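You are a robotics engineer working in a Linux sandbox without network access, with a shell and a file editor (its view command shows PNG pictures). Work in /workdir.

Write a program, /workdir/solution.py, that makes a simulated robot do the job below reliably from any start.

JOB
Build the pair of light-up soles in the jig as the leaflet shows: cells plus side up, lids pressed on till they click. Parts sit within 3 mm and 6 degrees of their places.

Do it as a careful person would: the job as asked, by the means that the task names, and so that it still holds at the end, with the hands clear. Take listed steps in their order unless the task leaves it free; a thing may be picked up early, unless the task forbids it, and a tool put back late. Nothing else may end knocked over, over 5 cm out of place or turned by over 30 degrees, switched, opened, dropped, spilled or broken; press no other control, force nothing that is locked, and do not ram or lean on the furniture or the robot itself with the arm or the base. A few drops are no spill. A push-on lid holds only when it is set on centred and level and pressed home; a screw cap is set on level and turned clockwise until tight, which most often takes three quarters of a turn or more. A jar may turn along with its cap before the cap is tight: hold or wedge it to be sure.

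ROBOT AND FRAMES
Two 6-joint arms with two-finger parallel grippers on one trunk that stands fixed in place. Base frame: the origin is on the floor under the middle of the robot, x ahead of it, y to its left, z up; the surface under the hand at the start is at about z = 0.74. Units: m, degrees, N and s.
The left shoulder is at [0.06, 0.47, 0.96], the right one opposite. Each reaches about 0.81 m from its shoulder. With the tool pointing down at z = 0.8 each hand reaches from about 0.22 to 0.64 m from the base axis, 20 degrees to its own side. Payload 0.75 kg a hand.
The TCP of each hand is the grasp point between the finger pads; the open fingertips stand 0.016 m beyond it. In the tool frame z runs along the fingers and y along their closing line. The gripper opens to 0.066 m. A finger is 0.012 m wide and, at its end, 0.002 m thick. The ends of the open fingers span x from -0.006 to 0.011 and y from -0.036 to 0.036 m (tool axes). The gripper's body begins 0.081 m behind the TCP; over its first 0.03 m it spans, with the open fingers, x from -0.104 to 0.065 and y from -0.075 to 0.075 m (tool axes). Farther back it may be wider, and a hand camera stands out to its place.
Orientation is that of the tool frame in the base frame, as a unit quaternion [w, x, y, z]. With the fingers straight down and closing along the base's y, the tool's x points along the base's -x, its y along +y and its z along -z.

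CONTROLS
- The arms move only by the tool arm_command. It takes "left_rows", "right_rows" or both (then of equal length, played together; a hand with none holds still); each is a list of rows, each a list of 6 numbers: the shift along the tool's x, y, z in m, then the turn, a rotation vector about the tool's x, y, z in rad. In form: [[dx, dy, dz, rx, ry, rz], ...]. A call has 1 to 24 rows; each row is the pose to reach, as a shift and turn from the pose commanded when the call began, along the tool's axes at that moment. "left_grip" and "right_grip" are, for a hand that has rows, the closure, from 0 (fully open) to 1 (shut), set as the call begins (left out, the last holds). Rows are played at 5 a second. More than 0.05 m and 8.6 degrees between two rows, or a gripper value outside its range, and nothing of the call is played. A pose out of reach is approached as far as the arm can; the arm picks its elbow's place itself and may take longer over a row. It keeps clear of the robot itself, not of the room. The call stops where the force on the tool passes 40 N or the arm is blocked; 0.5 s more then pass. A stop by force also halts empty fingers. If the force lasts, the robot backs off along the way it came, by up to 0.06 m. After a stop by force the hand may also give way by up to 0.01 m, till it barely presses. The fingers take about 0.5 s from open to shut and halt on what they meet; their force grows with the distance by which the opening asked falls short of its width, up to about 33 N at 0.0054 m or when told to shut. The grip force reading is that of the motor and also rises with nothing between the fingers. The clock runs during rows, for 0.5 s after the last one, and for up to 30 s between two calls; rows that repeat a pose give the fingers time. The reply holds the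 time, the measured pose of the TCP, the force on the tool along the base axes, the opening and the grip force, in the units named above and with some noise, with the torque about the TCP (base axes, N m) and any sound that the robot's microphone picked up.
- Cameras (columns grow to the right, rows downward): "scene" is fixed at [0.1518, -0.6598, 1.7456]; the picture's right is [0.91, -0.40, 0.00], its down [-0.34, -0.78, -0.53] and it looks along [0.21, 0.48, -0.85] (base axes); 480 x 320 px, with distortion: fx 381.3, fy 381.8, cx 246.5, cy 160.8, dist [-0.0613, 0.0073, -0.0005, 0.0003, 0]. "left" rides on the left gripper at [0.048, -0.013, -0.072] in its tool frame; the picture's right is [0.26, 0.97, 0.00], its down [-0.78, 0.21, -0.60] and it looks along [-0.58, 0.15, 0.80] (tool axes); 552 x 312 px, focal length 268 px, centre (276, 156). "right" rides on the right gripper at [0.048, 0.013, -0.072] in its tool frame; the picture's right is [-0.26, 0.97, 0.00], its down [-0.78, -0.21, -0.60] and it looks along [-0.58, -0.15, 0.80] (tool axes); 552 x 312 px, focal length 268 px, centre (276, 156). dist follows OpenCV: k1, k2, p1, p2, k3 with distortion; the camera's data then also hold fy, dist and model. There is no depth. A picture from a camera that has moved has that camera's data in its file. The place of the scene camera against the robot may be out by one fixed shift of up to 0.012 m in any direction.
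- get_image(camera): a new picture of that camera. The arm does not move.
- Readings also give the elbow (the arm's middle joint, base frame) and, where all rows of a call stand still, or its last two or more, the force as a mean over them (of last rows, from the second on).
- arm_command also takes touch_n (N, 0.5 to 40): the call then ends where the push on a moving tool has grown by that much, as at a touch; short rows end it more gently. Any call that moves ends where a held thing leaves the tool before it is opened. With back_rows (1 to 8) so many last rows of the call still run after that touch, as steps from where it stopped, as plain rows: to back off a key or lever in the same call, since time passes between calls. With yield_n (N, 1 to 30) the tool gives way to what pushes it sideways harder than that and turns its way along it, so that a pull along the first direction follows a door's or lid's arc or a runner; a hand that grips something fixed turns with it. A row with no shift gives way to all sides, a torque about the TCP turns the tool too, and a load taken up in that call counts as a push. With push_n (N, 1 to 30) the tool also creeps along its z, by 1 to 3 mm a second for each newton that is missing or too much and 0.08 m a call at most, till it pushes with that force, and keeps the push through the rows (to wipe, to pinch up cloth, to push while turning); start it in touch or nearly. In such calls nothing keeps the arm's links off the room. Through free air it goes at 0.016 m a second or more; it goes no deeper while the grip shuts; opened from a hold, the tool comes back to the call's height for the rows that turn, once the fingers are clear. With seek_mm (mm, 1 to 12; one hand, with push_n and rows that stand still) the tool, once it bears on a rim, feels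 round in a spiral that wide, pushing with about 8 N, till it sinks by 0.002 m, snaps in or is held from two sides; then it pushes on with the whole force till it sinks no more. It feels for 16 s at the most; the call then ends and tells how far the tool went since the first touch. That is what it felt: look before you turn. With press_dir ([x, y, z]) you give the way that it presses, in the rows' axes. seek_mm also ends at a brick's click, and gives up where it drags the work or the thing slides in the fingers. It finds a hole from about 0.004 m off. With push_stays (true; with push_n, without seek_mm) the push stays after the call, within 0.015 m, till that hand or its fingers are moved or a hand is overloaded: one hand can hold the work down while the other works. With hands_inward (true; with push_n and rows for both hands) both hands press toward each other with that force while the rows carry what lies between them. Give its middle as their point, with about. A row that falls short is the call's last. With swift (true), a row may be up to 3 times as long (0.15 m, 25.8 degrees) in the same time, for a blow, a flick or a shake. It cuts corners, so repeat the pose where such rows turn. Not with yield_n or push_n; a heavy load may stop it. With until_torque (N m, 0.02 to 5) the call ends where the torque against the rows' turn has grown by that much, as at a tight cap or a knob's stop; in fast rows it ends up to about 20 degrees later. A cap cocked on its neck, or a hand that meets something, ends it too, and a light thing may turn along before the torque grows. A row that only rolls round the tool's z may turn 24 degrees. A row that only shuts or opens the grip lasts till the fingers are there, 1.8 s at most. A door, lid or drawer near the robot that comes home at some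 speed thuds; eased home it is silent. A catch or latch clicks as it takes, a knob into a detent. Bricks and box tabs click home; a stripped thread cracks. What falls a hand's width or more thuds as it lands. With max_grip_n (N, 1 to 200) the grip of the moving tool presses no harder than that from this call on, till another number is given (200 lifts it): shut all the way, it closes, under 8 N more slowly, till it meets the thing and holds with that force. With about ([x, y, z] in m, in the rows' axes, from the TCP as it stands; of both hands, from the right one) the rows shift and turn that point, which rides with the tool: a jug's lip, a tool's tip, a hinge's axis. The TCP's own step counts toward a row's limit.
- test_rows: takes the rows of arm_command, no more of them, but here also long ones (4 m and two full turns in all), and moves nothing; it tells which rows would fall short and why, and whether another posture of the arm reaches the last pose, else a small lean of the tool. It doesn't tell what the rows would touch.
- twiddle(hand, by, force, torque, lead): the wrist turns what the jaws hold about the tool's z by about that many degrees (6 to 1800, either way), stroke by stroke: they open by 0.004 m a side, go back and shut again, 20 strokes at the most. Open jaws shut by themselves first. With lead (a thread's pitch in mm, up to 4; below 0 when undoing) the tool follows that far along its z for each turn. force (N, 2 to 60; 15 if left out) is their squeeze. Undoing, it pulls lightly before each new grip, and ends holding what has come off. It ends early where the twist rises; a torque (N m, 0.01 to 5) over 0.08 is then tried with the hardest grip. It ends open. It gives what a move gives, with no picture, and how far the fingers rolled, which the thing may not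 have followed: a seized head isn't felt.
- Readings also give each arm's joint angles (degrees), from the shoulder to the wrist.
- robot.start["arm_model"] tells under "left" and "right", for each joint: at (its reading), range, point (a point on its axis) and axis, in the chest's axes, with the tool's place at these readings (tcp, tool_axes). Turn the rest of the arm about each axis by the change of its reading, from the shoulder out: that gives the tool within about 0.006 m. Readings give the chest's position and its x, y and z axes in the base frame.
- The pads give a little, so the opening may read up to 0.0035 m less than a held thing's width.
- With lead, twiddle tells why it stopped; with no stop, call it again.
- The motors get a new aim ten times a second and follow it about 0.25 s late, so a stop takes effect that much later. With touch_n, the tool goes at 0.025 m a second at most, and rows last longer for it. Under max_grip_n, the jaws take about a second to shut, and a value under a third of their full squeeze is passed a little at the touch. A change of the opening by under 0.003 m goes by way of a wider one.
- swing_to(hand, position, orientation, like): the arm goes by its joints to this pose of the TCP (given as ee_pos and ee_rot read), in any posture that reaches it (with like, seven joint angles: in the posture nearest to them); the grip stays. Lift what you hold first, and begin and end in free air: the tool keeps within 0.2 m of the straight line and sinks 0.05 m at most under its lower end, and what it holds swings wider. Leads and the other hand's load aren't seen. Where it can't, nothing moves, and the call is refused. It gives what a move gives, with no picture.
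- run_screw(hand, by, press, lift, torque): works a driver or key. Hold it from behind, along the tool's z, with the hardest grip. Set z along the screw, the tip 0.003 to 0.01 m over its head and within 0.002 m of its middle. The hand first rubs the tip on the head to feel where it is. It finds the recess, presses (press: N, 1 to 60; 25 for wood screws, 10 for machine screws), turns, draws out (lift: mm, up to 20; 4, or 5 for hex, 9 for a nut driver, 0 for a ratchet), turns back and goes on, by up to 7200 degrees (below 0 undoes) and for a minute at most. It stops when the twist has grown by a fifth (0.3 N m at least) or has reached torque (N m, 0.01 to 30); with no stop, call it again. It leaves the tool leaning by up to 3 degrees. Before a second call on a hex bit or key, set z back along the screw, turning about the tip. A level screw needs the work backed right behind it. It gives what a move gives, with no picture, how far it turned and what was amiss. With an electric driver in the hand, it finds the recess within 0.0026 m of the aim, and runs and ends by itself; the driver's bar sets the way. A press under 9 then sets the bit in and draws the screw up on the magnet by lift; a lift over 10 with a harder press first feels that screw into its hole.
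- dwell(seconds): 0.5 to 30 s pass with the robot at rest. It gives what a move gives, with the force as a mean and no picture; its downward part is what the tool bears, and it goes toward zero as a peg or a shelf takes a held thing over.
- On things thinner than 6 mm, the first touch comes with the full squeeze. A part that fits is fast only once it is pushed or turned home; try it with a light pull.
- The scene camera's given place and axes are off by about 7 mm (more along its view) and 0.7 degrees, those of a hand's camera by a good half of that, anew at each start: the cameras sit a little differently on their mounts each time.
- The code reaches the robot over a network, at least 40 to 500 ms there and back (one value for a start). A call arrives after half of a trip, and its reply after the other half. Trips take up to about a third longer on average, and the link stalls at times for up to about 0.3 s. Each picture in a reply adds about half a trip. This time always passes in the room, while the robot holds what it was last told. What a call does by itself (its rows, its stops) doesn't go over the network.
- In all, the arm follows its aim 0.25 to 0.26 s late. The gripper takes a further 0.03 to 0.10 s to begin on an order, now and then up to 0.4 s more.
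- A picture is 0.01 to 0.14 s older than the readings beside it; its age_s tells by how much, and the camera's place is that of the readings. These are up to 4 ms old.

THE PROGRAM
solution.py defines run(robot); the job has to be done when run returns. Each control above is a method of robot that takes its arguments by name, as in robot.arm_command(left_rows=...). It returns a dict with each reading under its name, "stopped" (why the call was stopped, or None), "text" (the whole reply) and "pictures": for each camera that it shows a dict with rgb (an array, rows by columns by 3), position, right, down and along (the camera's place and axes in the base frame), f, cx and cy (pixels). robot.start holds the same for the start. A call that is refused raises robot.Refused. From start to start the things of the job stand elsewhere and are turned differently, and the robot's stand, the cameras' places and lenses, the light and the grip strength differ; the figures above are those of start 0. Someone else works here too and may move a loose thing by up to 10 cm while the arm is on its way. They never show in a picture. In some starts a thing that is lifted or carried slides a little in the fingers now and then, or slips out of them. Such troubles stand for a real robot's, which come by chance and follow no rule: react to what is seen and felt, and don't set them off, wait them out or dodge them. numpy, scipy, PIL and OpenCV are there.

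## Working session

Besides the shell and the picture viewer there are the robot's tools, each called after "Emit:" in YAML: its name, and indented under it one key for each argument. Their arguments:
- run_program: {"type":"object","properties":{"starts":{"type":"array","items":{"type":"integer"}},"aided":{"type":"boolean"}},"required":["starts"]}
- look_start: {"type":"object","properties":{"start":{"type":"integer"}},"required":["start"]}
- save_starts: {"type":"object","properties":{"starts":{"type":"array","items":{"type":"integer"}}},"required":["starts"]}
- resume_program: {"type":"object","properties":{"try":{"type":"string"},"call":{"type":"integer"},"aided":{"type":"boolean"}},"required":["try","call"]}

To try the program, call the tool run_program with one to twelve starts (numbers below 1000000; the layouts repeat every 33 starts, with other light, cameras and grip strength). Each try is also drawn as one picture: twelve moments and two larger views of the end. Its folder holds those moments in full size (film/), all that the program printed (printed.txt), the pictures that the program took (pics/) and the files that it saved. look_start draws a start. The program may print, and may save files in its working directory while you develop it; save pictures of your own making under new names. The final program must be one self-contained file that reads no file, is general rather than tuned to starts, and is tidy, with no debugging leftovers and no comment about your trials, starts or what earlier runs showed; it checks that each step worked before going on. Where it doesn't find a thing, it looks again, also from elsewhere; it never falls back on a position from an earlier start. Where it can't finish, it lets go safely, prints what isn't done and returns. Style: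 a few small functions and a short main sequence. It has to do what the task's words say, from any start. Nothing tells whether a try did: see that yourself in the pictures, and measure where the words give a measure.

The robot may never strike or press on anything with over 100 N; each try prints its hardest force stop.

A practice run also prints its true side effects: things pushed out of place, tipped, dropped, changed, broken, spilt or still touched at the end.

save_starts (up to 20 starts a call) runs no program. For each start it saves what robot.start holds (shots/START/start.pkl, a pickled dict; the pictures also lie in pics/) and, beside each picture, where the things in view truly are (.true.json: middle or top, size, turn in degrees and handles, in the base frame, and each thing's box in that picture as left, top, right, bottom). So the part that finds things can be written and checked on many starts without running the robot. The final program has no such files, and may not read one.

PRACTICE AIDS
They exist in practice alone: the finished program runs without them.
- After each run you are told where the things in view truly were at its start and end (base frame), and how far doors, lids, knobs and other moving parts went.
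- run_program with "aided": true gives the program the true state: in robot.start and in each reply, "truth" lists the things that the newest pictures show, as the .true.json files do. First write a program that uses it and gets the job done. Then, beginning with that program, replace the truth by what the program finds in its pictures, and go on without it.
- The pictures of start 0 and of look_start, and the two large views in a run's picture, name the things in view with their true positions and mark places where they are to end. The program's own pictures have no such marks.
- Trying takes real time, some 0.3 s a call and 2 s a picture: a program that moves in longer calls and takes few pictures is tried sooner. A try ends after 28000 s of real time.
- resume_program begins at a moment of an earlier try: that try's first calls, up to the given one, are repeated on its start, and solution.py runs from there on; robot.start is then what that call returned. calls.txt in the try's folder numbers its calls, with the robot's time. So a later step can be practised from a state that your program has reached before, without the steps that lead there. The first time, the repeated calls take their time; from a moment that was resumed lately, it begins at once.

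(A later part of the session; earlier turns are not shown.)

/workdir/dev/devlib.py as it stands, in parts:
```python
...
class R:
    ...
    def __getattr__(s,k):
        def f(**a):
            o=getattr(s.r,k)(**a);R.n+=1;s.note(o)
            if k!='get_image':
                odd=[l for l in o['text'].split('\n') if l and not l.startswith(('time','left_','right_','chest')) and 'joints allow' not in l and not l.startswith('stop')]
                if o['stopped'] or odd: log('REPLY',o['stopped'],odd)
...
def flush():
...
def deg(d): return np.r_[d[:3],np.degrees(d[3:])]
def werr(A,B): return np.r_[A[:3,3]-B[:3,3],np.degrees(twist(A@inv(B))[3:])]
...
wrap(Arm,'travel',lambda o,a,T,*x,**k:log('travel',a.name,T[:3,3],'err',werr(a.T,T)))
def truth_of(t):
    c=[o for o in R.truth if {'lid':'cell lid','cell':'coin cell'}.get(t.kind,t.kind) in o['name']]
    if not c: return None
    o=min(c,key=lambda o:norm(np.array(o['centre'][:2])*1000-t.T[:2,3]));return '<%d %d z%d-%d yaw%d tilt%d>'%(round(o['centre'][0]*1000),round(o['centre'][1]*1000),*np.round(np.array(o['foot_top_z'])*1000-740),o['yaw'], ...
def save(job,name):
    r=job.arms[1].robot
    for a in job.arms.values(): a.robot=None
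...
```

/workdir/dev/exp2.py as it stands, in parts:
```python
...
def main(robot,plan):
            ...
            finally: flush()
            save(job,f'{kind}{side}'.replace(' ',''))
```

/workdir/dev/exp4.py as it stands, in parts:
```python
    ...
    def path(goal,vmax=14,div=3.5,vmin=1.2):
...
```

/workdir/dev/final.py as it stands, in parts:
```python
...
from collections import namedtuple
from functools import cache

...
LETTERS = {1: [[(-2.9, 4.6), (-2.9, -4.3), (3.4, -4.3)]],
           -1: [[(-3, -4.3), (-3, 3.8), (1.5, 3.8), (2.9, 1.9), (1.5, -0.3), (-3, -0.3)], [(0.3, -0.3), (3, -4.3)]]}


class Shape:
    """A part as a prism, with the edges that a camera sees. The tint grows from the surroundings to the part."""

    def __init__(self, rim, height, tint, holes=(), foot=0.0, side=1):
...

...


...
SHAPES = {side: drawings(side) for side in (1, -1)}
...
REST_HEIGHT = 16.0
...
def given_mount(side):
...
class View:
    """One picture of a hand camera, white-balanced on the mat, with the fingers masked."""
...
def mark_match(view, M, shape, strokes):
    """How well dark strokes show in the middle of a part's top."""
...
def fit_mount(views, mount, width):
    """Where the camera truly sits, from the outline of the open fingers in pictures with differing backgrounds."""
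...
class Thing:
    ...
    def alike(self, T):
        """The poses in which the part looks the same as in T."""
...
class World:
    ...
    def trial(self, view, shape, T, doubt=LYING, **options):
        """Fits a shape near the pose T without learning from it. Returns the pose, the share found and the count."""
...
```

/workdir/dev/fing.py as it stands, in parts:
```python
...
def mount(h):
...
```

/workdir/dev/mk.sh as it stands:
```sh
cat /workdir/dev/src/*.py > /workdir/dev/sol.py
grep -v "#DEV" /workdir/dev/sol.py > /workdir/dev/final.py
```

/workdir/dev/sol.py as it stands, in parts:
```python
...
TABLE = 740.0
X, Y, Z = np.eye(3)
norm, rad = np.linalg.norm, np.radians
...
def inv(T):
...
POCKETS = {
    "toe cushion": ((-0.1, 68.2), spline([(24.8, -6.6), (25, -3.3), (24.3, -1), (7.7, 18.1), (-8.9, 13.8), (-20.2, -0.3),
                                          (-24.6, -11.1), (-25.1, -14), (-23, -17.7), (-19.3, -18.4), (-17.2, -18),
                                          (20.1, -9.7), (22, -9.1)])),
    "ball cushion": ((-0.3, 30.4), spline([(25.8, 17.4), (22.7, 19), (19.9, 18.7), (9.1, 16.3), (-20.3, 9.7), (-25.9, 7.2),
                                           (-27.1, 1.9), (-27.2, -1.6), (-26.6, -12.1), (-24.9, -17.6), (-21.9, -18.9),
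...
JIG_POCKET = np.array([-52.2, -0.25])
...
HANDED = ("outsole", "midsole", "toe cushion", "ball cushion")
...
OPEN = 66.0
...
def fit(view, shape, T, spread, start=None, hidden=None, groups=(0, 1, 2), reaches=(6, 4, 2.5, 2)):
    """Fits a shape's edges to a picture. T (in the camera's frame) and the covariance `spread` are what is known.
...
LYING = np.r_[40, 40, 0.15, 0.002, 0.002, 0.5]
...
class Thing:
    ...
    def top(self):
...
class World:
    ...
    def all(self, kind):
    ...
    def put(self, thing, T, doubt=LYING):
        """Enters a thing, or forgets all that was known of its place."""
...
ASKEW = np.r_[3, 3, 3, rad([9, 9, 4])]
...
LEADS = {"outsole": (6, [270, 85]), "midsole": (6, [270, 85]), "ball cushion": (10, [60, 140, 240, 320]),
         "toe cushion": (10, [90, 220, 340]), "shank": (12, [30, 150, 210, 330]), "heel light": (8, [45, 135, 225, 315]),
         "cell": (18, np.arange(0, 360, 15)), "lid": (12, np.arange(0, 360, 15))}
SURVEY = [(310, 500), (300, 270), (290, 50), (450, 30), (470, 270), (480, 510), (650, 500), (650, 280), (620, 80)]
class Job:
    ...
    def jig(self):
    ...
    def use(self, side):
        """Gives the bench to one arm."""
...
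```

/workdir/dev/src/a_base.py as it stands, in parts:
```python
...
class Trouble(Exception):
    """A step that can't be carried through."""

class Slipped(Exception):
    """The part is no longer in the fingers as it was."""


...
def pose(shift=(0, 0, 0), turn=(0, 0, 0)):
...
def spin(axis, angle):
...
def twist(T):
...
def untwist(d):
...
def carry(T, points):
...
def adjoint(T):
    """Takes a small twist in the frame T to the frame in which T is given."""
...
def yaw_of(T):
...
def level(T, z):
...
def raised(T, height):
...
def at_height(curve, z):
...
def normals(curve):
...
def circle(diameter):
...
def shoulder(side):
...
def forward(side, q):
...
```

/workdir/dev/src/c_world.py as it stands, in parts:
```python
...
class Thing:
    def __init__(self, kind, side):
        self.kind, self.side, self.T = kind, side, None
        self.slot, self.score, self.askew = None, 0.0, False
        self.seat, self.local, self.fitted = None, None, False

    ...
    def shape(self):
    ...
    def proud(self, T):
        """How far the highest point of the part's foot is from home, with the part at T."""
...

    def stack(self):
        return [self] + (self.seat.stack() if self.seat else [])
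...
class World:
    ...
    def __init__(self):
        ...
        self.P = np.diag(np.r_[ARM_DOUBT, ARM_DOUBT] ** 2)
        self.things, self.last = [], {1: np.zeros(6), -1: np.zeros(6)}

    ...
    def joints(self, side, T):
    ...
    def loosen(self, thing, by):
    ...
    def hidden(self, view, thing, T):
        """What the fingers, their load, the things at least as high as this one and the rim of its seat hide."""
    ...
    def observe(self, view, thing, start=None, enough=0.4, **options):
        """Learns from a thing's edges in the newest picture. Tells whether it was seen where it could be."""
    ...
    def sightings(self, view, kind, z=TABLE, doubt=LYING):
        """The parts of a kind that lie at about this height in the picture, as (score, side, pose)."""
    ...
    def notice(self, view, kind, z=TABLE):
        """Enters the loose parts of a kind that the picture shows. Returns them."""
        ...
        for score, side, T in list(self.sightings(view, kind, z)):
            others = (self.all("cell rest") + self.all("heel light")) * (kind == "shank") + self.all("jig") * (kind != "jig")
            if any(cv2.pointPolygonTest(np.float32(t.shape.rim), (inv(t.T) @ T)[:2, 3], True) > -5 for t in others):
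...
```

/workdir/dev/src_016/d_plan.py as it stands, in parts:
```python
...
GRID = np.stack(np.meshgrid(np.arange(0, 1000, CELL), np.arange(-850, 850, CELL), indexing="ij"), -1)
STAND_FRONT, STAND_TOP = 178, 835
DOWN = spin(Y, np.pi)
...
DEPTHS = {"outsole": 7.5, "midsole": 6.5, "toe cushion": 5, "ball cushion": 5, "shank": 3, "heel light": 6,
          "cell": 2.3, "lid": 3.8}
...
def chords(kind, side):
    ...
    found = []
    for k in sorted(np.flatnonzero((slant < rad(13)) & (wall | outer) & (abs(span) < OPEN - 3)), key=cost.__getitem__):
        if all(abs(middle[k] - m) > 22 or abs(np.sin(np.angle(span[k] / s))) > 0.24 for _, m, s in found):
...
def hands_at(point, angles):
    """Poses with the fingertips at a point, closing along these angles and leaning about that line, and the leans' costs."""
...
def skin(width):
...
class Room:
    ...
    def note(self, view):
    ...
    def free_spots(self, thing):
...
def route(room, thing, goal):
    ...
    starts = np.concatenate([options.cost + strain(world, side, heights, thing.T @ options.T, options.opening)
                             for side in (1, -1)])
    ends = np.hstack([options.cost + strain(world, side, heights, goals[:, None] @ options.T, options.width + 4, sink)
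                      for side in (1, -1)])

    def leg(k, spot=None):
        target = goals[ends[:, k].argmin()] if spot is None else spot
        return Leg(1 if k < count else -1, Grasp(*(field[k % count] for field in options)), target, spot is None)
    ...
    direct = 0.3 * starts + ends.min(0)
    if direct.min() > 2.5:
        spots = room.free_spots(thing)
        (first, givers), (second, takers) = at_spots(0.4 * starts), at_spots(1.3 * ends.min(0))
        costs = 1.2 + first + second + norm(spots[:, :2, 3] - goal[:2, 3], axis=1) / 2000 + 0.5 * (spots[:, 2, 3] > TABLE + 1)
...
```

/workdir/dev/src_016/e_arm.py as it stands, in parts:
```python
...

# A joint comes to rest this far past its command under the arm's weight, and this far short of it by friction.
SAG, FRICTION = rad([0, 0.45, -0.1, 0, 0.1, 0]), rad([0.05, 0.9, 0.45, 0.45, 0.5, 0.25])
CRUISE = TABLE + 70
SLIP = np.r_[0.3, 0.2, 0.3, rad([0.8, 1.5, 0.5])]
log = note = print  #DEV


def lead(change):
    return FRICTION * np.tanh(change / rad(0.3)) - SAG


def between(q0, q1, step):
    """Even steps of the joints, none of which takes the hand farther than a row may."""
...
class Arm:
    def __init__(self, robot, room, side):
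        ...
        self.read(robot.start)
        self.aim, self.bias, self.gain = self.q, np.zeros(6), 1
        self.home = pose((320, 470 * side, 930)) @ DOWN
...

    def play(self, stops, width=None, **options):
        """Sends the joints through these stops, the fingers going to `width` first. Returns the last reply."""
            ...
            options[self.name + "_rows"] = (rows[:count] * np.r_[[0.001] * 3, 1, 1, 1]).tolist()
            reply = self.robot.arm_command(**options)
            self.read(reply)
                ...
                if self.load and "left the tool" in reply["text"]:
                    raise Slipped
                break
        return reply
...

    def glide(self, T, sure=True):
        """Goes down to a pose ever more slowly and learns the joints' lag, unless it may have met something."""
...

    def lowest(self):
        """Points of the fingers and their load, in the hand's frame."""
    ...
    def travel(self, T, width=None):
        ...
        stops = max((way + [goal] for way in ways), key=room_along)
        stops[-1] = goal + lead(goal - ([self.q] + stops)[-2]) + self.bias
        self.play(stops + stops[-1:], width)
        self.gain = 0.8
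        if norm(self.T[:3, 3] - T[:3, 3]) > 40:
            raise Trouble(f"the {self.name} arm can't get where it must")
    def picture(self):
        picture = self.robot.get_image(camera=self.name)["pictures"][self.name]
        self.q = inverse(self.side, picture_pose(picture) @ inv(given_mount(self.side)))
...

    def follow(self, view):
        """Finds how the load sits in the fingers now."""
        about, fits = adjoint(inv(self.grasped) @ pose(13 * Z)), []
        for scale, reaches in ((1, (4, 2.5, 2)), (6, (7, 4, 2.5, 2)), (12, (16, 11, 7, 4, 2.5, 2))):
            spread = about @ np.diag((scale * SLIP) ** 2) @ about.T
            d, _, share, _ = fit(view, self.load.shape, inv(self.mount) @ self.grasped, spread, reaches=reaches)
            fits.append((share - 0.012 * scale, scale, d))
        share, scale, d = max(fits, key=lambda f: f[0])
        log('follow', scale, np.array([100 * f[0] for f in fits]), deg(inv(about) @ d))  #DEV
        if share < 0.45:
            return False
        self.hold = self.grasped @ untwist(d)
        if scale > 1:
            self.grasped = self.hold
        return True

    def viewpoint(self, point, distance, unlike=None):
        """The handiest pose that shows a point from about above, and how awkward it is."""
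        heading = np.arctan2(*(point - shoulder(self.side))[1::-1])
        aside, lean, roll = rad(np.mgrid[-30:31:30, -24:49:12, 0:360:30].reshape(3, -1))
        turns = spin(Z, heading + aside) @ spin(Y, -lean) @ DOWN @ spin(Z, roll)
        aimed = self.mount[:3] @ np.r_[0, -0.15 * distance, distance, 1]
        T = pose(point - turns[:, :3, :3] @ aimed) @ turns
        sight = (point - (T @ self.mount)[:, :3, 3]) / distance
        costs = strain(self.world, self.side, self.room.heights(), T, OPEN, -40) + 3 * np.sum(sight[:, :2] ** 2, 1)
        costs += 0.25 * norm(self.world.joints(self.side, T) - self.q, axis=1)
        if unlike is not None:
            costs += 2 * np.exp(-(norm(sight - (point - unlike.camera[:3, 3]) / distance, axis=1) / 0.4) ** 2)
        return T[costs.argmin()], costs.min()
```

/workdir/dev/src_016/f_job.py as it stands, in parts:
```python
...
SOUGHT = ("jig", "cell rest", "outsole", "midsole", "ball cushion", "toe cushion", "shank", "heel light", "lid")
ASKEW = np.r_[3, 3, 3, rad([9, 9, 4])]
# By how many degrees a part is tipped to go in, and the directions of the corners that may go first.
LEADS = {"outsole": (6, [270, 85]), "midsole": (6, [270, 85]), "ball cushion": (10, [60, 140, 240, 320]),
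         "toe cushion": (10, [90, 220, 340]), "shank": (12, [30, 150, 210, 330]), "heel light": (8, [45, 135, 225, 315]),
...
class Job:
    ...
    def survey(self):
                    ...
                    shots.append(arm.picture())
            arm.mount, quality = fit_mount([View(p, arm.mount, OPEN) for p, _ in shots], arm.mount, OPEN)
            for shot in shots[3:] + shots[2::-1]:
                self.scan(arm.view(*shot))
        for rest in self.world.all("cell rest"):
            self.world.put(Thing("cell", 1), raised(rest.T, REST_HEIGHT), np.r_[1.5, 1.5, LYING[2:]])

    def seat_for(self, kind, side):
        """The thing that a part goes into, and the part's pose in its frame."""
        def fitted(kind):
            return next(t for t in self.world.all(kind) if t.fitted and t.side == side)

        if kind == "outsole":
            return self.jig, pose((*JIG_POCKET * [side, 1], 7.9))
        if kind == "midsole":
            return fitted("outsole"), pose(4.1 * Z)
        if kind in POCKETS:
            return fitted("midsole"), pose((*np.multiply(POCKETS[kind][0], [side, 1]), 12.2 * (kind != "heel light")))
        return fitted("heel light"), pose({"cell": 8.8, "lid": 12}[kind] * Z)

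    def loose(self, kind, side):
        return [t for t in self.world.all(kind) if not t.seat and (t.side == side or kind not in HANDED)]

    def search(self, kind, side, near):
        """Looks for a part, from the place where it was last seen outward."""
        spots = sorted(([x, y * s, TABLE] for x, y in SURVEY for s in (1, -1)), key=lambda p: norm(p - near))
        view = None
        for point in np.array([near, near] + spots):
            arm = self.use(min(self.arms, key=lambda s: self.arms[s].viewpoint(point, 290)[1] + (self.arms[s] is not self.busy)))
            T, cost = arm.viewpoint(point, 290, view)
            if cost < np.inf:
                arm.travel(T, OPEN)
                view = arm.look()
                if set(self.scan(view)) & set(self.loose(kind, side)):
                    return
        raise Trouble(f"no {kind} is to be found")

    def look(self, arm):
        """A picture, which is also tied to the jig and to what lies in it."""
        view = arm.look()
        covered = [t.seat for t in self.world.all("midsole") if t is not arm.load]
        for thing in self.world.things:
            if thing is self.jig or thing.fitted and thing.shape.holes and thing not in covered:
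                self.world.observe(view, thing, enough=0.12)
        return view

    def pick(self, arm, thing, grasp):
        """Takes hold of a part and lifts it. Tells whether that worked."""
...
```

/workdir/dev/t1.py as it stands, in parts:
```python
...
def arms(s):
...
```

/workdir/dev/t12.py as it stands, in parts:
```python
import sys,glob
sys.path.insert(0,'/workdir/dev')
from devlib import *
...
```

```bash
cd /workdir && cat > dev/ed.py <<'E'
def sub(f,a,b,n=1):
    f='/workdir/dev/src/'+f+'.py';s=open(f).read()
    assert s.count(a)>=1,(f,a)
    open(f,'w').write(s.replace(a,b) if n==0 else s.replace(a,b,n))
def between(f,a,b,new):
    f='/workdir/dev/src/'+f+'.py';s=open(f).read();i=s.index(a);j=s.index(b,i) if b else len(s)
    open(f,'w').write(s[:i]+new+s[j:])
A,B,C,D,E,F='a_base','b_see','c_world','d_plan','e_arm','f_job'
E
python3 - <<'E'
import sys;sys.path.insert(0,'/workdir/dev')
from ed import *
sub(A,'''class Slipped(Exception):
    """The part is no longer in the fingers as it was."""''','''class Lost(Exception):
    """A part is not where it was taken to be."""''')
sub(D,'STAND_FRONT, STAND_TOP = 178, 835','STAND_FRONT, STAND_TOP = 185, 835')
sub(C,"        self.things, self.last = [], {1: np.zeros(6), -1: np.zeros(6)}","        self.things, self.clicks, self.last = [], 0, {1: np.zeros(6), -1: np.zeros(6)}")
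sub(C,"self.slot, self.score, self.askew = None, 0.0, False","self.slot, self.score, self.askew, self.tried = None, 0.0, False, []")
sub(C,'''    def stack(self):''','''    def astray(self, T):
        """How far the part lies to the side of its place, with the part at T."""
        return norm((inv(self.goal) @ T)[:2, 3])

    def stack(self):''')
between(E,'# A joint comes','def between','''# A joint comes to rest this far past its command under the arm's weight, and this far short of it by friction.
SAG, SAG_PER_MM = rad([0, 0.5, -0.15, -0.1, 0.1, 0.1]), rad([0, 0.2, -0.1, 0, 0.05, 0]) / 150
FRICTION = rad([0.05, 0.9, 0.45, 0.45, 0.5, 0.25])
CRUISE = TABLE + 70
SLIP = np.r_[0.3, 0.2, 0.3, rad([0.8, 1.5, 0.5])]
log = note = print  #DEV


''')
sub(E,"self.aim, self.bias, self.gain = self.q, np.zeros(6), 1","self.aim, self.bias = self.q, np.zeros(6)")
sub(E,'''    def play(self''','''    def hear(self, reply):
        heard = [line for line in reply["text"].splitlines() if line.startswith("heard")]
        self.world.clicks += sum(("snap" in line or "click" in line) - ("pop" in line) for line in heard)
        return reply

    def lead(self, start, goal):
        """What to add to the joints' command so that they come to rest at the goal."""
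        reach = norm((forward(self.side, goal)[:3, 3] - shoulder(self.side))[:2])
        return FRICTION * np.tanh((goal - start) / rad(0.3)) - SAG - SAG_PER_MM * max(reach - 450, -100) + self.bias

    def play(self''')
sub(E,"reply = self.robot.arm_command(**options)","reply = self.hear(self.robot.arm_command(**options))")
sub(E,"raise Slipped\n                break","raise Lost\n                break")
between(E,'    def glide(','    def lowest','''    def glide(self, T, free=True):
        """Goes down to a pose at a steady pace. In free air it learns the joints' lag."""
        goal, length = self.world.joints(self.side, T), norm(T[:3, 3] - self.T[:3, 3])
        stops = np.linspace(self.q, goal, int(length / 5) + 2)[1:] + self.lead(self.q, goal)
        change = goal - self.q  #DEV
        self.play(list(stops) + [stops[-1]] * 2)
        note('glide', self.side, free, goal, change, self.aim, self.q, self.load and self.load.kind)  #DEV
        if free and norm(T[:3, 3] - self.T[:3, 3]) < 12:
            self.bias = np.clip(self.bias + (0.5 if length > 20 else 0.2) * (goal - self.q), -rad(1.2), rad(1.2))

    def trace(self, poses, rows):
        """Goes through poses in so many rows each."""
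        stops = [self.q] + [self.world.joints(self.side, T) for T in poses]
        return self.play([q + self.lead(a, b) for a, b, n in zip(stops, stops[1:], rows)
                          for q in np.linspace(a, b, n + 1)[1:]])

    def rise(self, height):
        """Goes straight up, the first bit slowly."""
        goals = self.world.joints(self.side, raised(self.T, np.minimum([2, 6, 14, 30, height, height], height)))
        self.play(list(goals + self.lead(self.q, goals[-1])))

''')
sub(E,"stops[-1] = goal + lead(goal - ([self.q] + stops)[-2]) + self.bias","stops[-1] = goal + self.lead(([self.q] + stops)[-2], goal)")
sub(E,"        self.gain = 0.8\n","")
sub(E,'picture = self.robot.get_image(camera=self.name)["pictures"][self.name]','picture = self.hear(self.robot.get_image(camera=self.name))["pictures"][self.name]')
sub(E,"            raise Slipped\n        return view","            raise Lost\n        return view")
between(E,'    def follow(',None,'''    def follow(self, view):
        """Finds how the load sits in the fingers now. A slip is believed only if it fits clearly better."""
        about, fits = adjoint(inv(self.grasped) @ pose(13 * Z)), []
        for scale, doubt, reaches in ((1, 0, (4, 2.5, 2)), (5, 0.12, (7, 4, 2.5, 2)), (12, 0.18, (16, 11, 7, 4, 2.5, 2))):
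            spread = about @ np.diag((scale * SLIP) ** 2) @ about.T
            d, _, share, _ = fit([(view, self.mount, view.fingers)], self.load.shape, self.grasped, spread, None, IN_AIR, reaches)
            fits.append((share - doubt, scale, d))
        share, scale, d = max(fits, key=lambda f: f[0])
        log('follow', scale, np.array([100 * f[0] for f in fits]), deg(inv(about) @ d))  #DEV
        note('follow', self.load.kind, self.load.side, self.mount, self.width, self.grasped, view.hand, truth_of(self.load))  #DEV
        if share < 0.4:
            return False
        self.hold = self.grasped @ untwist(d)
        if scale > 1:
            self.grasped = self.hold
        return True

    def viewpoint(self, point, distance, slant=0.0, others=()):
        """The handiest pose that shows a point at about this slant, from another side than the other views do.

        Returns it with its cost.
        """
        heading = np.arctan2(*(point - shoulder(self.side))[1::-1])
        aside, lean, roll = rad(np.mgrid[-30:31:30, -24:49:12, 0:360:30].reshape(3, -1))
        turns = spin(Z, heading + aside) @ spin(Y, -lean) @ DOWN @ spin(Z, roll)
        aimed = self.mount[:3] @ np.r_[0, -0.15 * distance, distance, 1]
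        T = pose(point - turns[:, :3, :3] @ aimed) @ turns
        sight = (point - (T @ self.mount)[:, :3, 3])[:, :2] / distance
        costs = strain(self.world, self.side, self.room.heights(), T, OPEN, -35)
        costs += (3 + 20 * slant) * (norm(sight, axis=1) - slant) ** 2
        costs += 0.25 * norm(self.world.joints(self.side, T) - self.q, axis=1)
        for view in others:
            costs += 3 * np.exp(-(norm(sight - (point - view.camera[:3, 3])[:2] / distance, axis=1) / 0.6) ** 2)
        return T[costs.argmin()], costs.min()
''')
between(F,'ASKEW =','# By how','''ASKEW = np.r_[3, 3, 3, rad([9, 9, 4])]
FALLEN = np.r_[8, 8, 10, rad([12, 12, 12])]
''')
between(F,'    def seat_for',None,'''    def seat_for(self, kind, side):
        """The thing that a part goes into, and the part's pose in its frame."""
        if kind == "outsole":
            return self.jig, pose((*JIG_POCKET * [side, 1], 7.9))
        if kind in POCKETS:
            base, local = "midsole", pose((*np.multiply(POCKETS[kind][0], [side, 1]), 12.2 * (kind != "heel light")))
        else:
            base, height = {"midsole": ("outsole", 4.1), "cell": ("heel light", 9), "lid": ("heel light", 13)}[kind]
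            local = pose(height * Z)
        if not self.fitted(base, side):
            raise Trouble(f"the {base} must go in first")
        return self.fitted(base, side)[0], local

    def fitted(self, kind, side):
        return [t for t in self.world.all(kind) if t.fitted and t.side == side]

    def loose(self, kind, side):
        return [t for t in self.world.all(kind) if not t.seat and (t.side == side or kind not in HANDED)]

    def viewer(self, point):
        """Gives the bench to the arm that sees a point best."""
        return self.use(min(self.arms, key=lambda s: self.arms[s].viewpoint(point, 200)[1] + (self.arms[s] is not self.busy)))

    def look(self, arm):
        """A picture, which is also tied to the jig and to what lies in it."""
        view = arm.look()
        covered = [t.seat for t in self.world.all("midsole") if t is not arm.load]
        for thing in self.world.things:
            if thing is self.jig or thing.fitted and thing.shape.holes and thing not in covered:
                self.world.observe(view, thing, enough=0.12)
        return view

    def triangulate(self, thing, starts, doubt):
        """Finds from three sides how a part lies near one of these poses, the first being the likeliest."""
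        self.world.put(thing, starts[0], doubt)
        arm, views = self.viewer(thing.top), []
        for _ in range(3):
            T, cost = arm.viewpoint(thing.top, 135 + thing.shape.radius, 0.55, views)
            if cost < np.inf:
                arm.travel(T, OPEN)
                views.append(self.look(arm))
        fits = []
        for T in starts if views else []:
            looks = [(view, view.camera, self.world.hidden(view, thing, T)) for view in views]
            d, _, share, count = fit(looks, thing.shape, T, np.diag(doubt ** 2), None, IN_SEAT, np.geomspace(2.5 * doubt[2], 2, 5))
            fits.append((share * (count > 0.5 * len(thing.shape.rim)) - 0.04 * bool(fits), T @ untwist(d)))
        share, T = max(fits, key=lambda f: f[0], default=(0, starts[0]))
        note('inspect', thing.kind, thing.side, starts, [(v.n, v.camera, v.arm.mount, v.arm.width) for v in views], thing.seat and thing.goal, truth_of(thing))  #DEV
        log('inspect', thing.kind, np.array([f[0] * 10 for f in fits]), deg(twist(inv(starts[0]) @ T)), 'proud', thing.seat and thing.proud(T), truth_of(thing))  #DEV
        self.world.put(thing, T, ASKEW / 2)
        return share > 0.6

    def fallen(self, view, kind):
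        """Enters a part that lies unknown on the work. Tells whether there is one."""
        for _, side, T in list(self.world.sightings(view, kind, TABLE + 20, FALLEN)):
            thing = Thing(kind, side)
            thing.askew, radius = True, thing.shape.radius
            on_work = cv2.pointPolygonTest(np.float32(self.jig.shape.rim), (inv(self.jig.T) @ T)[:2, 3], True) > -radius
            if on_work and all(norm((t.T - T)[:2, 3]) > 10 for t in self.world.all(kind)):
                if self.triangulate(thing, [T], FALLEN / 2):
                    return True
                self.world.things.remove(thing)
        return False

    def search(self, kind, side, near):
        """Looks for a part, from the place where it was last known outward."""
        spots = sorted(([x, y * s, TABLE] for x, y in SURVEY for s in (1, -1)), key=lambda p: norm(p - near))
        views = []
        for point in np.array([near, near, self.jig.top, self.jig.top] + spots + [near] * 2):
            arm = self.viewer(point)
            T, cost = arm.viewpoint(point, 280, 0, views[-1:])
            if cost < np.inf:
                arm.travel(T, OPEN)
                views.append(self.look(arm))
                seen = set(self.scan(views[-1])) & set(self.loose(kind, side))
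                if seen or self.fallen(views[-1], kind) and self.loose(kind, side):
                    return
        raise Trouble(f"no {kind} is to be found")

    # ------------------------------------------------------------ carrying the parts

    def pick(self, arm, thing, grasp):
        """Takes hold of a part and lifts it."""
        def above(height):
            return raised(thing.T @ grasp.T, height)

        def sight():
            view, planned, side = self.look(arm), thing.T, thing.side
            if "cushion" in thing.kind and not thing.askew:
                self.world.notice(view, thing.kind)
            change = twist(inv(planned) @ thing.T)
            if thing.side != side or norm(change[:3]) > 15 or norm(change[3:]) > 0.3 or not self.world.observe(view, thing):
                raise Lost

        arm.travel(above(60), grasp.opening)
        sight()
        arm.glide(above(28))
        allowance = np.zeros(3)
        for tries in range(6):
            sight()
            arm.glide(pose(allowance) @ above(0), free=False)
            miss = ((arm.T - above(0)) @ [3, 0, 16, 1])[:3]
            log('miss', miss @ arm.T[:3, :3], miss[2])  #DEV
            if abs(miss[2]) < (1 + tries / 5) * min(1.3, DEPTHS[thing.kind] / 2.5) and abs(miss @ arm.T[:3, 0]) < 2.5:
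                break
            allowance -= 0.6 * np.clip(miss, -6, [6, 6, 3 - 2.5 * (miss[2] > DEPTHS[thing.kind] - 1 > 3)])
            self.world.loosen(thing, 1)
            arm.rise(26)
        arm.grip(0)
        self.world.loosen(thing, 2)
        view = self.look(arm)
        log('width', arm.width, grasp.width, truth_of(thing))  #DEV
        if abs(arm.width - grasp.width) > 2 + grasp.width / 10 or not self.world.observe(view, thing):
            arm.grip(grasp.opening)
            raise Lost
        arm.load, thing.askew = thing, False
        arm.hold = arm.grasped = inv(view.hand) @ thing.T
        arm.rise(55)
        arm.look()

    def let_go(self, arm, T, doubt):
        thing, arm.load = arm.load, None
        arm.grip(arm.width + 8)
        self.world.put(thing, T, doubt)
        arm.rise(55)

    def set_down(self, arm, spot):
        arm.travel(raised(spot, 55) @ inv(arm.hold))
        for height in (22, -1):
            self.look(arm)
            arm.glide(raised(spot, height) @ inv(arm.hold), free=height > 0)
        self.let_go(arm, level(arm.T @ arm.hold, spot[2, 3]), np.r_[2, 2, LYING[2:5], 0.06])

    def room_to_sink(self, arm, thing):
        """The height above home at which the fingertips come to bear on the seat."""
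        return max(0, thing.seat.top[2] - carry(thing.goal @ inv(arm.hold), skin(arm.width))[:, 2].min())

    def hook_in(self, arm, thing, attempt):
        """Dips a corner of the held part into the seat, draws it against the walls and lays the part level."""
        tilt, angles = LEADS[thing.kind]
        depth, heights = thing.depth, self.room.heights(thing)

        def tilted(way, share, shift, height):
            rim = at_height(thing.shape.rim * (0.8 if thing.kind == "lid" else 1), 0)
            corner = rim[np.argmax(rim @ way)]
            tip = pose(corner + shift * way + height * Z) @ spin(np.cross(Z, way), rad(tilt * share)) @ pose(-corner)
            return thing.goal @ tip @ inv(arm.hold)

        def cost(way):
            T = tilted(way, 1, 0, depth)
            fingers = carry(T, skin(arm.width))[:, 2].min() - thing.seat.top[2]
            reach = norm(carry(T, 16 * Z[None]) - thing.goal[:3, :3] @ way * thing.shape.radius - thing.goal[:3, 3])
            return strain(self.world, arm.side, heights, T[None], arm.width, 20)[0] + max(0, 4 - fingers) / 2 + reach / 80

        ways = sorted((np.array([np.cos(a) * thing.side, np.sin(a), 0]) for a in rad(angles)), key=cost)
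        way = ways[attempt % 2] if cost(ways[1]) < cost(ways[0]) + 1 else ways[0]
        arm.travel(tilted(way, 1, -3, depth + 50))
        self.look(arm)
        arm.glide(tilted(way, 1, -3, depth + 20))
        self.look(arm)
        arm.glide(tilted(way, 1, -3, depth - 4.5), free=False)
        log('hook', way, deg(twist(inv(thing.goal) @ arm.T @ arm.hold)), werr(arm.T, tilted(way, 1, -3, depth - 4.5)))  #DEV
        poses, low = [tilted(way, 1, 2 if thing.kind == "cell" else 3, depth - 5.5)], min(depth - 4.5, self.room_to_sink(arm, thing))
        if thing.kind != "cell":
            poses += [tilted(way, 0, 2, depth - 6), tilted(way, 0, 0.5, low - 3)]
        arm.trace(poses + [raised(poses[-1], -0.5)], [5, 8, 4, 2])
        self.stirred(thing)

    def insert(self, arm, thing):
        """Works the held part into its seat. Tells whether it went in."""
        for attempt in range(3):
            self.hook_in(arm, thing, attempt)
            if self.clicked(thing):
                return True
            self.look(arm)
            T, sunk = arm.T @ arm.hold, np.clip((thing.depth - self.room_to_sink(arm, thing)) / 3, 0.8, 3)
            ok = thing.astray(T) < 2.2 + 0.8 * ("sole" in thing.kind) and (thing.kind == "cell" or thing.proud(T) < thing.depth - sunk)
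            log('TRIAL', thing.kind, 'OK' if ok else 'no', 'proud %.1f depth %.1f lift %.1f' % (thing.proud(T), thing.depth, self.room_to_sink(arm, thing)), deg(twist(inv(thing.goal) @ T)), truth_of(thing))  #DEV
            if ok:
                return True
            arm.rise(thing.depth + 45)
        return False

    def carry_on(self, thing, seat, local):
        """Takes a part along the next leg of its way: to a stop on the mat, or into its seat."""
        self.room.settle(self.jig)
        leg, origin, askew = route(self.room, thing, seat.T @ local), thing.T, thing.askew
        log('LEG', thing.kind, thing.side, leg.side, leg.last, leg.grasp.width, np.degrees(np.arcsin(leg.grasp.T[2, 0])), leg.target[:3, 3])  #DEV
        arm = self.use(leg.side)
        self.pick(arm, thing, leg.grasp)
        if not leg.last:
            return self.set_down(arm, leg.target)
        thing.seat, thing.local = seat, local @ spin(Z, yaw_of(inv(seat.T @ local) @ leg.target))
        if mischief(self, arm, thing): return  #DEV
        if self.insert(arm, thing) or askew or origin[2, 3] > TABLE + 5:
            return self.let_go(arm, thing.goal, ASKEW)
        thing.seat = None
        thing.tried.append(leg)
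        self.set_down(arm, origin)

    # ------------------------------------------------------------ seeing a part home

    def stirred(self, thing):
        for t in thing.stack()[1:-1]:
            self.world.loosen(t, 0.5)

    def clicked(self, thing):
        return thing.kind == "lid" and self.world.clicks > sum(t.fitted for t in self.world.all("lid"))

    def inspect(self, thing):
        """Finds how a part lies at its seat: home, on top, or with one side on the rim."""
        rim, starts = at_height(thing.shape.rim, 0), [pose(), pose(thing.depth * Z)]
        for way in at_height(circle(4) / 2, 0):
            low, length = rim[np.argmin(rim @ way)], np.ptp(rim @ way)
            starts.append(pose(low + 2 * way) @ spin(np.cross(way, Z), min(thing.depth / length, 0.4)) @ pose(-low))
        if not self.triangulate(thing, thing.goal @ np.array(starts), ASKEW * 0.6):
            raise Lost

    def fingertips(self, point, angles):
        """The handiest arm and pose for touching a point with the shut fingers."""
        poses, leans = hands_at(point, angles)
        heights = self.room.heights()
        costs = {side: leans + strain(self.world, side, heights, poses, 0, 30) + 0.4 * (arm is not self.busy)
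                 for side, arm in self.arms.items()}
        side = min(costs, key=lambda s: costs[s].min())
        if costs[side].min() == np.inf:
            raise Trouble("a place is out of reach")
        return self.use(side), poses[costs[side].argmin()]

    def touch(self, arm, thing, T):
        """Brings the shut fingers down to a pose that is given against a thing's seat."""
        local = inv(thing.goal) @ T
        arm.travel(raised(T, 55), 0)
        for height in (24, 0):
            self.look(arm)
            arm.glide(raised(thing.goal @ local, height), free=height > 0)
        return thing.goal @ local

    def nudge(self, thing):
        """Pushes the side of a part that rides on the rim of its seat inward."""
        outline = carry(inv(thing.goal) @ thing.T, at_height(thing.shape.rim, 0))
        outward = normals(thing.shape.rim)
        over = np.sum((outline[:, :2] - thing.shape.rim) * outward, 1)
        i = np.argmax(gaussian_filter1d(over + 0.5 * outline[:, 2], 2, mode="wrap"))
        way = thing.goal[:3, :2] @ outward[i]
        edge = carry(thing.T, at_height(thing.shape.rim[i:i + 1], thing.shape.height))[0]
        floor = max(t.top[2] for t in thing.stack()[1:])
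        arm, T = self.fingertips(np.r_[edge[:2], floor + 0.5], np.arctan2(way[1], way[0]) + rad([-30, 0, 30]))
        body = carry(T, np.linspace(skin(0), np.roll(skin(0), -4, 0), 8)[:, np.r_[0:4, 12:16]].reshape(-1, 3))
        front = np.max((edge - body[body[:, 2] < edge[2] + 1]) @ way, initial=2)
        T = self.touch(arm, thing, pose((front + 3.5) * way) @ T)
        end = pose(-(6 + np.clip(over[i], 1, 5)) * way) @ T
        arm.trace([end, pose(-0.5 * way) @ end, raised(pose(4 * way) @ end, 4)], [8, 2, 3])
        log('NUDGE', thing.kind, way, over[i], front)  #DEV
        arm.rise(45)
        self.stirred(thing)

    def press(self, lid):
        """Presses the middle of a lid ever harder, till it clicks."""
        arm, T = self.fingertips(lid.top, rad(np.arange(0, 180, 20)))
        T = self.touch(arm, lid, T)
        start = arm.aim - self.world.joints(arm.side, T)
        for depth in range(5, 40, 5):
            reply = arm.play(list(start + self.world.joints(arm.side, raised(T, np.array([2, 0, 0]) - depth))))
            log('press', depth, werr(arm.T, T), reply[arm.name + '_wrist_force'])  #DEV
            if self.clicked(lid) or reply["stopped"] or reply[arm.name + "_wrist_force"][2] > 27 or norm((arm.T - T)[:2, 3]) > 6:
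                break
        arm.trace([raised(T, 1), raised(T, 45)], [4, 3])
        self.stirred(lid)

    def settle(self, thing):
        """Checks a part that was let go at its seat and helps it home. Tells whether it is."""
        for attempt in range(6):
            if not self.clicked(thing):
                self.inspect(thing)
            astray = thing.astray(thing.T)
            if thing.kind == "lid" and not self.clicked(thing) and astray < 2 and attempt % 2 == 0:
                self.press(thing)
            elif self.clicked(thing) or thing.kind != "lid" and thing.proud(thing.T) < min(thing.depth / 2, 3) and astray < 2.5:
                self.world.put(thing, level(thing.T, thing.goal[2, 3]), np.r_[0.6, 0.6, LYING[2:5], 0.6 / thing.shape.radius])
                thing.fitted = True
                return True
            elif astray > 7 or attempt == 5:
                break
            else:
                self.nudge(thing)
        thing.seat, thing.askew = None, True
        return False

    def install(self, kind, side):
        """Brings one part home, whatever becomes of it on the way."""
        seat, local = self.seat_for(kind, side)
        thing, near = None, self.jig.top
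        for _ in range(12):
            if thing is None:
                if not self.loose(kind, side):
                    self.search(kind, side, near)
                thing = max(self.loose(kind, side), key=lambda t: (t.askew, t.T[1, 3] * side))
                thing.side = side
            try:
                self.carry_on(thing, seat, local)
                if thing.seat and self.settle(thing):
                    return
            except Lost:
                log('LOST', kind, truth_of(thing))  #DEV
                near = np.r_[(self.busy.T if self.busy.load else thing.T)[:2, 3], TABLE]
                self.world.things.remove(thing)
                thing = self.busy.load = None
                self.search(kind, side, near)
        raise Trouble(f"the {kind} won't go in")
''')
E
grep -n "def route" -A32 dev/src/d_plan.py | head -5; cat dev/t6.py
```

```text
154:def route(room, thing, goal):
155-    """The cheapest way to get a part to its goal: one leg, or two with a stop on the mat between them."""
156-    world, heights, options = room.world, room.heights(thing), grasps(thing.kind, thing.side)
157-    goals, count = thing.alike(goal), len(options.cost)
158-    sink = DEPTHS[thing.kind] + 8 * (thing.kind in ("cell", "heel light"))
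import sys;sys.path.insert(0,'dev')
from sol import *;import pickle,time
np.set_printoptions(precision=1,suppress=True,linewidth=200)
TR=pickle.load(open('dev/truth.pkl','rb'));J=pickle.load(open('dev/jigs.pkl','rb'))
def build(s):
    w=World();jig=Thing('jig',1);w.put(jig,pose((*J[s],TABLE),-np.pi/2*Z))
    for o in TR[s]:
        n=o['name'];side=-1 if n.startswith('right') else 1;k=n.replace('left ','').replace('right ','');k={'coin cell':'cell','cell lid':'lid'}.get(k,k)
        T=pose((o['centre'][0]*1000,o['centre'][1]*1000,TABLE),rad(o['yaw'])*Z)
        if k=='cell': w.put(Thing('cell rest',1),T);T=raised(T,16)
        if 'leaf' not in k: w.put(Thing(k,side),T)
    r=Room(w);x,y=GRID[...,0]-J[s][0],GRID[...,1]-J[s][1]
    r.mat=(x>-250)&(abs(y)<640)&~((x>220)&(abs(y)<220))&(np.hypot(x-360,y-450)>40)&(x<420)
    r.settle(jig)
    return w,r,jig
def goal(jig,kind,side):
    T=jig.T@pose((JIG_POCKET[0]*side,JIG_POCKET[1],9.8))
    if kind=='outsole': return T
    T=T@pose(4.2*Z)
    if kind=='midsole': return T
    at=POCKETS[kind if kind in POCKETS else 'heel light'][0]
    return T@pose((at[0]*side,at[1],{'heel light':0,'cell':8.8,'lid':12}.get(kind,12.5)))
def lean(g): return np.degrees(np.arcsin(g.T[2,0]))
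if __name__=='__main__':
  for s in map(int,sys.argv[1:]) if len(sys.argv)>1 else range(33):
    w,r,jig=build(s);t0=time.time();msg=''
    for kind in('outsole','midsole','ball cushion','toe cushion','shank','heel light','cell','lid'):
        ts=sorted([t for t in w.things if t.kind==kind],key=lambda t:-t.T[1,3])
        for i,t in enumerate(ts):
            side=t.side if kind in HANDED else (1,-1)[i]
            G=goal(jig,kind,side);legs=route(r,t,G)
            msg+=f' {kind[:3]}'+''.join('LR'[l.side<0]+(f'{lean(l.grasp):.0f}w{l.grasp.width:.0f}' if l.grasp.cost>1.2 else '') for l in legs)+('!!!%s'%t.T[:2,3] if not legs else '')
            t.T=G
    print(s,J[s],msg,round(time.time()-t0))
```

```bash
cd /workdir && python3 - <<'E'
import sys;sys.path.insert(0,'/workdir/dev')
from ed import *
sub(D,"(slant < rad(13)) & (wall | outer)",'(slant < rad(13 if "sole" in kind else 36)) & (wall | outer)')
sub(D,'''    """The cheapest way to get a part to its goal: one leg, or two with a stop on the mat between them."""''','''    """The first leg of the cheapest way to get a part to its goal: straight there, or with a stop on the mat.

    A part that lies askew always stops on the mat, and grasps with which it wouldn't go in cost more.
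    """''')
sub(D,'''                      for side in (1, -1)])

    def leg(''','''                      for side in (1, -1)])
    for tried in thing.tried:
        like = np.exp(-norm(options.T[:, :3, :3] - tried.grasp.T[:3, :3], axis=(1, 2)) / 0.5)
        ends += np.r_[like * (tried.side > 0), like * (tried.side < 0)]

    def leg(''')
between(D,"    if direct.min() > 2.5:",None,'''    direct += 1000 * thing.askew
    if direct.min() > 2.5:
        spots = room.free_spots(thing)
        (first, givers), (second, takers) = at_spots(0.4 * starts), at_spots(1.3 * ends.min(0))
        costs = 1.2 + first + second + norm(spots[:, :2, 3] - goal[:2, 3], axis=1) / 2000 + 0.5 * (spots[:, 2, 3] > TABLE + 1)
        if costs.min(initial=np.inf) < direct.min():
            route.legs = [leg(givers[costs.argmin()], spots[costs.argmin()]), leg(takers[costs.argmin()])]  #DEV
            return leg(givers[costs.argmin()], spots[costs.argmin()])
    route.legs = [leg(direct.argmin())]; route.why = starts.min(), ends.min()  #DEV
    if direct.min() == np.inf:
        raise Trouble(f"the {thing.kind} is out of reach")
    return leg(direct.argmin())
''')
sub(D,"(first, givers), (second, takers) =","(first, givers), (second, takers) =")
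sub(E,"log = note = print  #DEV","log = note = print; mischief = lambda *a: False  #DEV")
s=open('/workdir/dev/t6.py').read()
s=s.replace("legs=route(r,t,G)","\n            try: route(r,t,G);legs=route.legs\n            except Trouble: legs=[]").replace("G=goal(jig,kind,side);\n","G=goal(jig,kind,side)\n").replace("'!!!%s'%t.T[:2,3]","'!!!%s%s'%(t.T[:2,3],np.array(route.why))").replace("if l.grasp.cost>1.2","if l.grasp.cost>2").replace("12.5)","12.2)").replace("9.8","7.9")
s=s.replace("msg+=f' {kind[:3]}'+''","if not legs or max(l.grasp.cost for l in legs)>2: msg+=f' {kind[:3]}{side}'+''")
open('/workdir/dev/t6.py','w').write(s)
E
sh dev/mk.sh; (python3 dev/t6.py $(seq 0 16) > /tmp/a.txt & python3 dev/t6.py $(seq 17 32) > /tmp/b.txt; wait; cat /tmp/a.txt /tmp/b.txt)
```

```text
0 (385, -25)  7
1 (435, 125)  9
2 (435, -75)  8
3 (535, 175)  out-1L30w3L bal1L30w27L 9
4 (435, -75)  5
5 (435, 125)  out1L12w3 10
6 (485, 75)  9
7 (485, 75)  14
8 (485, 25)  mid1R24w9 lid1!!![665.  75.][inf 0.1] 8
9 (435, 25)  mid-1L6w7L mid1R24w51 8
10 (535, 25)  out-1R24w3R mid1R30w9 toe-1LR42w31 cel1L42w20 10
11 (435, 25)  6
12 (485, 75)  8
13 (485, -25)  mid-1L24w9 12
14 (435, 25)  mid-1L12w7L 6
15 (435, -75)  mid-1L36w6 9
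16 (485, -25)  8
17 (435, 25)  mid1R36w61L 9
18 (435, 25)  bal-1R30w27R 6
19 (485, 25)  out1L24w3L toe1R42w31L 6
20 (435, 75)  out-1L18w3L 4
21 (435, -25)  6
22 (485, 175)  bal-1!!![671. 140.][inf 0.4] hee-1R36w32L 11
23 (485, -25)  mid-1L24w9 4
24 (435, 75)  8
25 (485, 75)  mid1RR42w9 3
26 (435, -25)  6
27 (485, -25)  12
28 (435, 125)  5
29 (435, 75)  mid1RR36w6 6
30 (435, 25)  3
31 (485, 75)  out-1R30w3L mid1RR42w9 9
32 (485, -25)  7
```

```bash
cd /workdir && python3 - <<'E'
import sys;sys.path.insert(0,'/workdir/dev')
from ed import *
sub(A,'''           -1: [[(-3, -4.3)''','''           -1: [[(-3, -4.3)''')
sub(A,'''

class Shape:''','''
PLUS = [[(-4.5, 0), (4.5, 0)], [(0, -4.5), (0, 4.5)]]


class Shape:''')
sub(F,'''            arm.mount, quality = fit_mount([View(p, arm.mount, OPEN) for p, _ in shots], arm.mount, OPEN)
''','''            arm.mount, quality = fit_mount([View(p, arm.mount, OPEN) for p, _ in shots], arm.mount, OPEN)
            log('MOUNT', quality, deg(twist(inv(given_mount(side)) @ arm.mount)))  #DEV
''')
sub(F,'''        for rest in self.world.all("cell rest"):
            self.world.put(Thing("cell", 1), raised(rest.T, REST_HEIGHT), np.r_[1.5, 1.5, LYING[2:]])
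''','''        if not self.world.all("jig"):
            raise Trouble("no jig is to be found")
        for rest in self.world.all("cell rest"):
            self.world.put(Thing("cell", 1), raised(rest.T, REST_HEIGHT), ON_REST)
        log('SURVEY', ''.join(f'{len(self.world.all(k))}' for k in SOUGHT), [truth_of(t) for t in self.world.things if 0])  #DEV
''')
sub(F,"FALLEN = ","ON_REST = np.r_[1.5, 1.5, LYING[2:]]\nFALLEN = ")
sub(F,'''    def search(self''','''    def cells(self, view):
        """Enters the cells that a picture shows on the rests or on the mat, and returns them."""
        seen = self.world.notice(view, "cell")
        for rest in self.world.all("cell rest"):
            T, share, count = self.world.trial(view, SHAPES[1]["cell"], raised(rest.T, REST_HEIGHT), ON_REST)
            if share > 0.6 and count > 25 and all(norm((t.T - T)[:2, 3]) > 15 for t in self.world.all("cell")):
                seen.append(Thing("cell", 1))
                self.world.put(seen[-1], T, ON_REST)
        return seen

    def search(self''')
sub(F,"seen = set(self.scan(views[-1])) & set(self.loose(kind, side))",'seen = set(self.scan(views[-1]) + (self.cells(views[-1]) if kind == "cell" else [])) & set(self.loose(kind, side))')
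sub(F,'''        self.world.put(thing, T, ASKEW / 2)
''','''        self.world.put(thing, T, ASKEW / 2)
        if thing.kind == "cell": log('PLUS', np.array([10 * max(mark_match(v, inv(v.camera) @ M, thing.shape, PLUS) for M in thing.alike(T)[:9]) for v in views]))  #DEV
''')
sub(C,'''others = (self.all("cell rest") + self.all("heel light")) * (kind == "shank") + self.all("jig") * (kind != "jig")''','''others = (self.all("cell rest") + self.all("heel light")) * (kind in ("shank", "cell"))
            others += self.all("jig") * (kind != "jig")''')
s=open('/workdir/dev/src/f_job.py').read()
s+='''
    def clear(self):
        """Puts down what a hand still holds and takes the hands away from the work."""
        for arm in sorted(self.arms.values(), key=lambda arm: arm is not self.busy):
            with suppress(Trouble, Lost, arm.robot.Refused):
                if arm.load:
                    spots, arm.load.seat = self.room.free_spots(arm.load), None
                    costs = strain(self.world, arm.side, self.room.heights(arm.load), spots @ inv(arm.hold), arm.width + 8)
                    self.set_down(arm, spots[costs.argmin()])
            with suppress(Trouble, arm.robot.Refused):
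                arm.load = None
                arm.travel(arm.home, OPEN)


def run(robot):
    job = Job(robot)
    try:
        job.survey()
    except (Trouble, robot.Refused) as trouble:
        print(f"Nothing is done: {trouble}.")
        return job.clear()
    for kind in ORDER:
        for side, name in ((1, "left"), (-1, "right")):
            try:
                job.install(kind, side)
            except (Trouble, robot.Refused) as trouble:
                print(f"Not done: the {name} {kind}, as {trouble}.")
                job.clear()
    job.clear()
'''
open('/workdir/dev/src/f_job.py','w').write(s)
sub(A,"from functools import cache","from contextlib import suppress\nfrom functools import cache")
E
cat > dev/exp3.py <<'E'
from devlib import *
import traceback
START=int(os.getcwd().split('start')[-1]) if 'start' in os.getcwd() else 0
rng=np.random.default_rng(START)
def bad_release(job,arm,thing):
    if getattr(thing,'teased',0): return False
    thing.teased=1;a=rng.uniform(0,6.3);r=rng.uniform(1.8,3.5)
    G=pose((r*np.cos(a),r*np.sin(a),0))@thing.goal
    arm.travel(raised(G,thing.depth+50)@inv(arm.hold))
    for h in(22,0):
        job.look(arm);arm.glide(raised(G,thing.depth+h)@inv(arm.hold),free=h>0)
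    job.look(arm);log('TEASE',thing.kind,deg(twist(inv(thing.goal)@arm.T@arm.hold)))
    job.let_go(arm,thing.goal,ASKEW);return True
def main(robot,tease=(),job=None):
    if START in tease: sol.mischief=bad_release
    if job is None: job=Job(R(robot));job.survey();save(job,'survey')
    for kind in ORDER:
        for side in (1,-1):
            if job.fitted(kind,side): continue
            try: job.install(kind,side)
            except Trouble as e: log('TROUBLE',kind,side,e,show=True);job.clear()
            except Exception: log('CRASH',traceback.format_exc()[-700:],show=True);job.clear()
            finally: flush()
            save(job,f'{kind}{side}'.replace(' ',''))
    job.clear()
E
python3 - <<'E'
s=open('/workdir/dev/devlib.py').read()
i=s.index('def truth_of');j=s.index('def save')
s=s[:i]+'''def truth_of(t):
    c=[o for o in R.truth if {'lid':'cell lid','cell':'coin cell'}.get(t.kind,t.kind) in o['name'] and (t.kind not in HANDED or o['name'].startswith('left' if t.side>0 else 'right'))]
    if not c: return None
    at=t.goal if t.seat else t.T
    o=min(c,key=lambda o:norm(np.array(o['centre'][:2])*1000-at[:2,3]));return '<%d %d z%d-%d yaw%d tilt%d>'%(round(o['centre'][0]*1000),round(o['centre'][1]*1000),*np.round(np.array(o['foot_top_z'])*1000-740),o['yaw'],o['tilt'])
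'''+s[j:]
s=s.replace("            if k!='get_image':\n","            if k=='get_image' and 'heard' in o['text']: log('REPLY pic',o['text'][-60:])\n            if k!='get_image':\n")
open('/workdir/dev/devlib.py','w').write(s)
E
cat > solution.py <<'E'
import sys; sys.path.insert(0,'/workdir/dev')
from exp3 import *
def run(robot): main(robot,tease=(4,11))
E
sh dev/mk.sh; python3 -m pyflakes dev/final.py 2>&1 | head; cat dev/fake.py | head -50
```

```text
python3.13: No module named pyflakes
"""Kinematic stand-in for the robot with rendered-free pictures: only checks that code paths run."""
```

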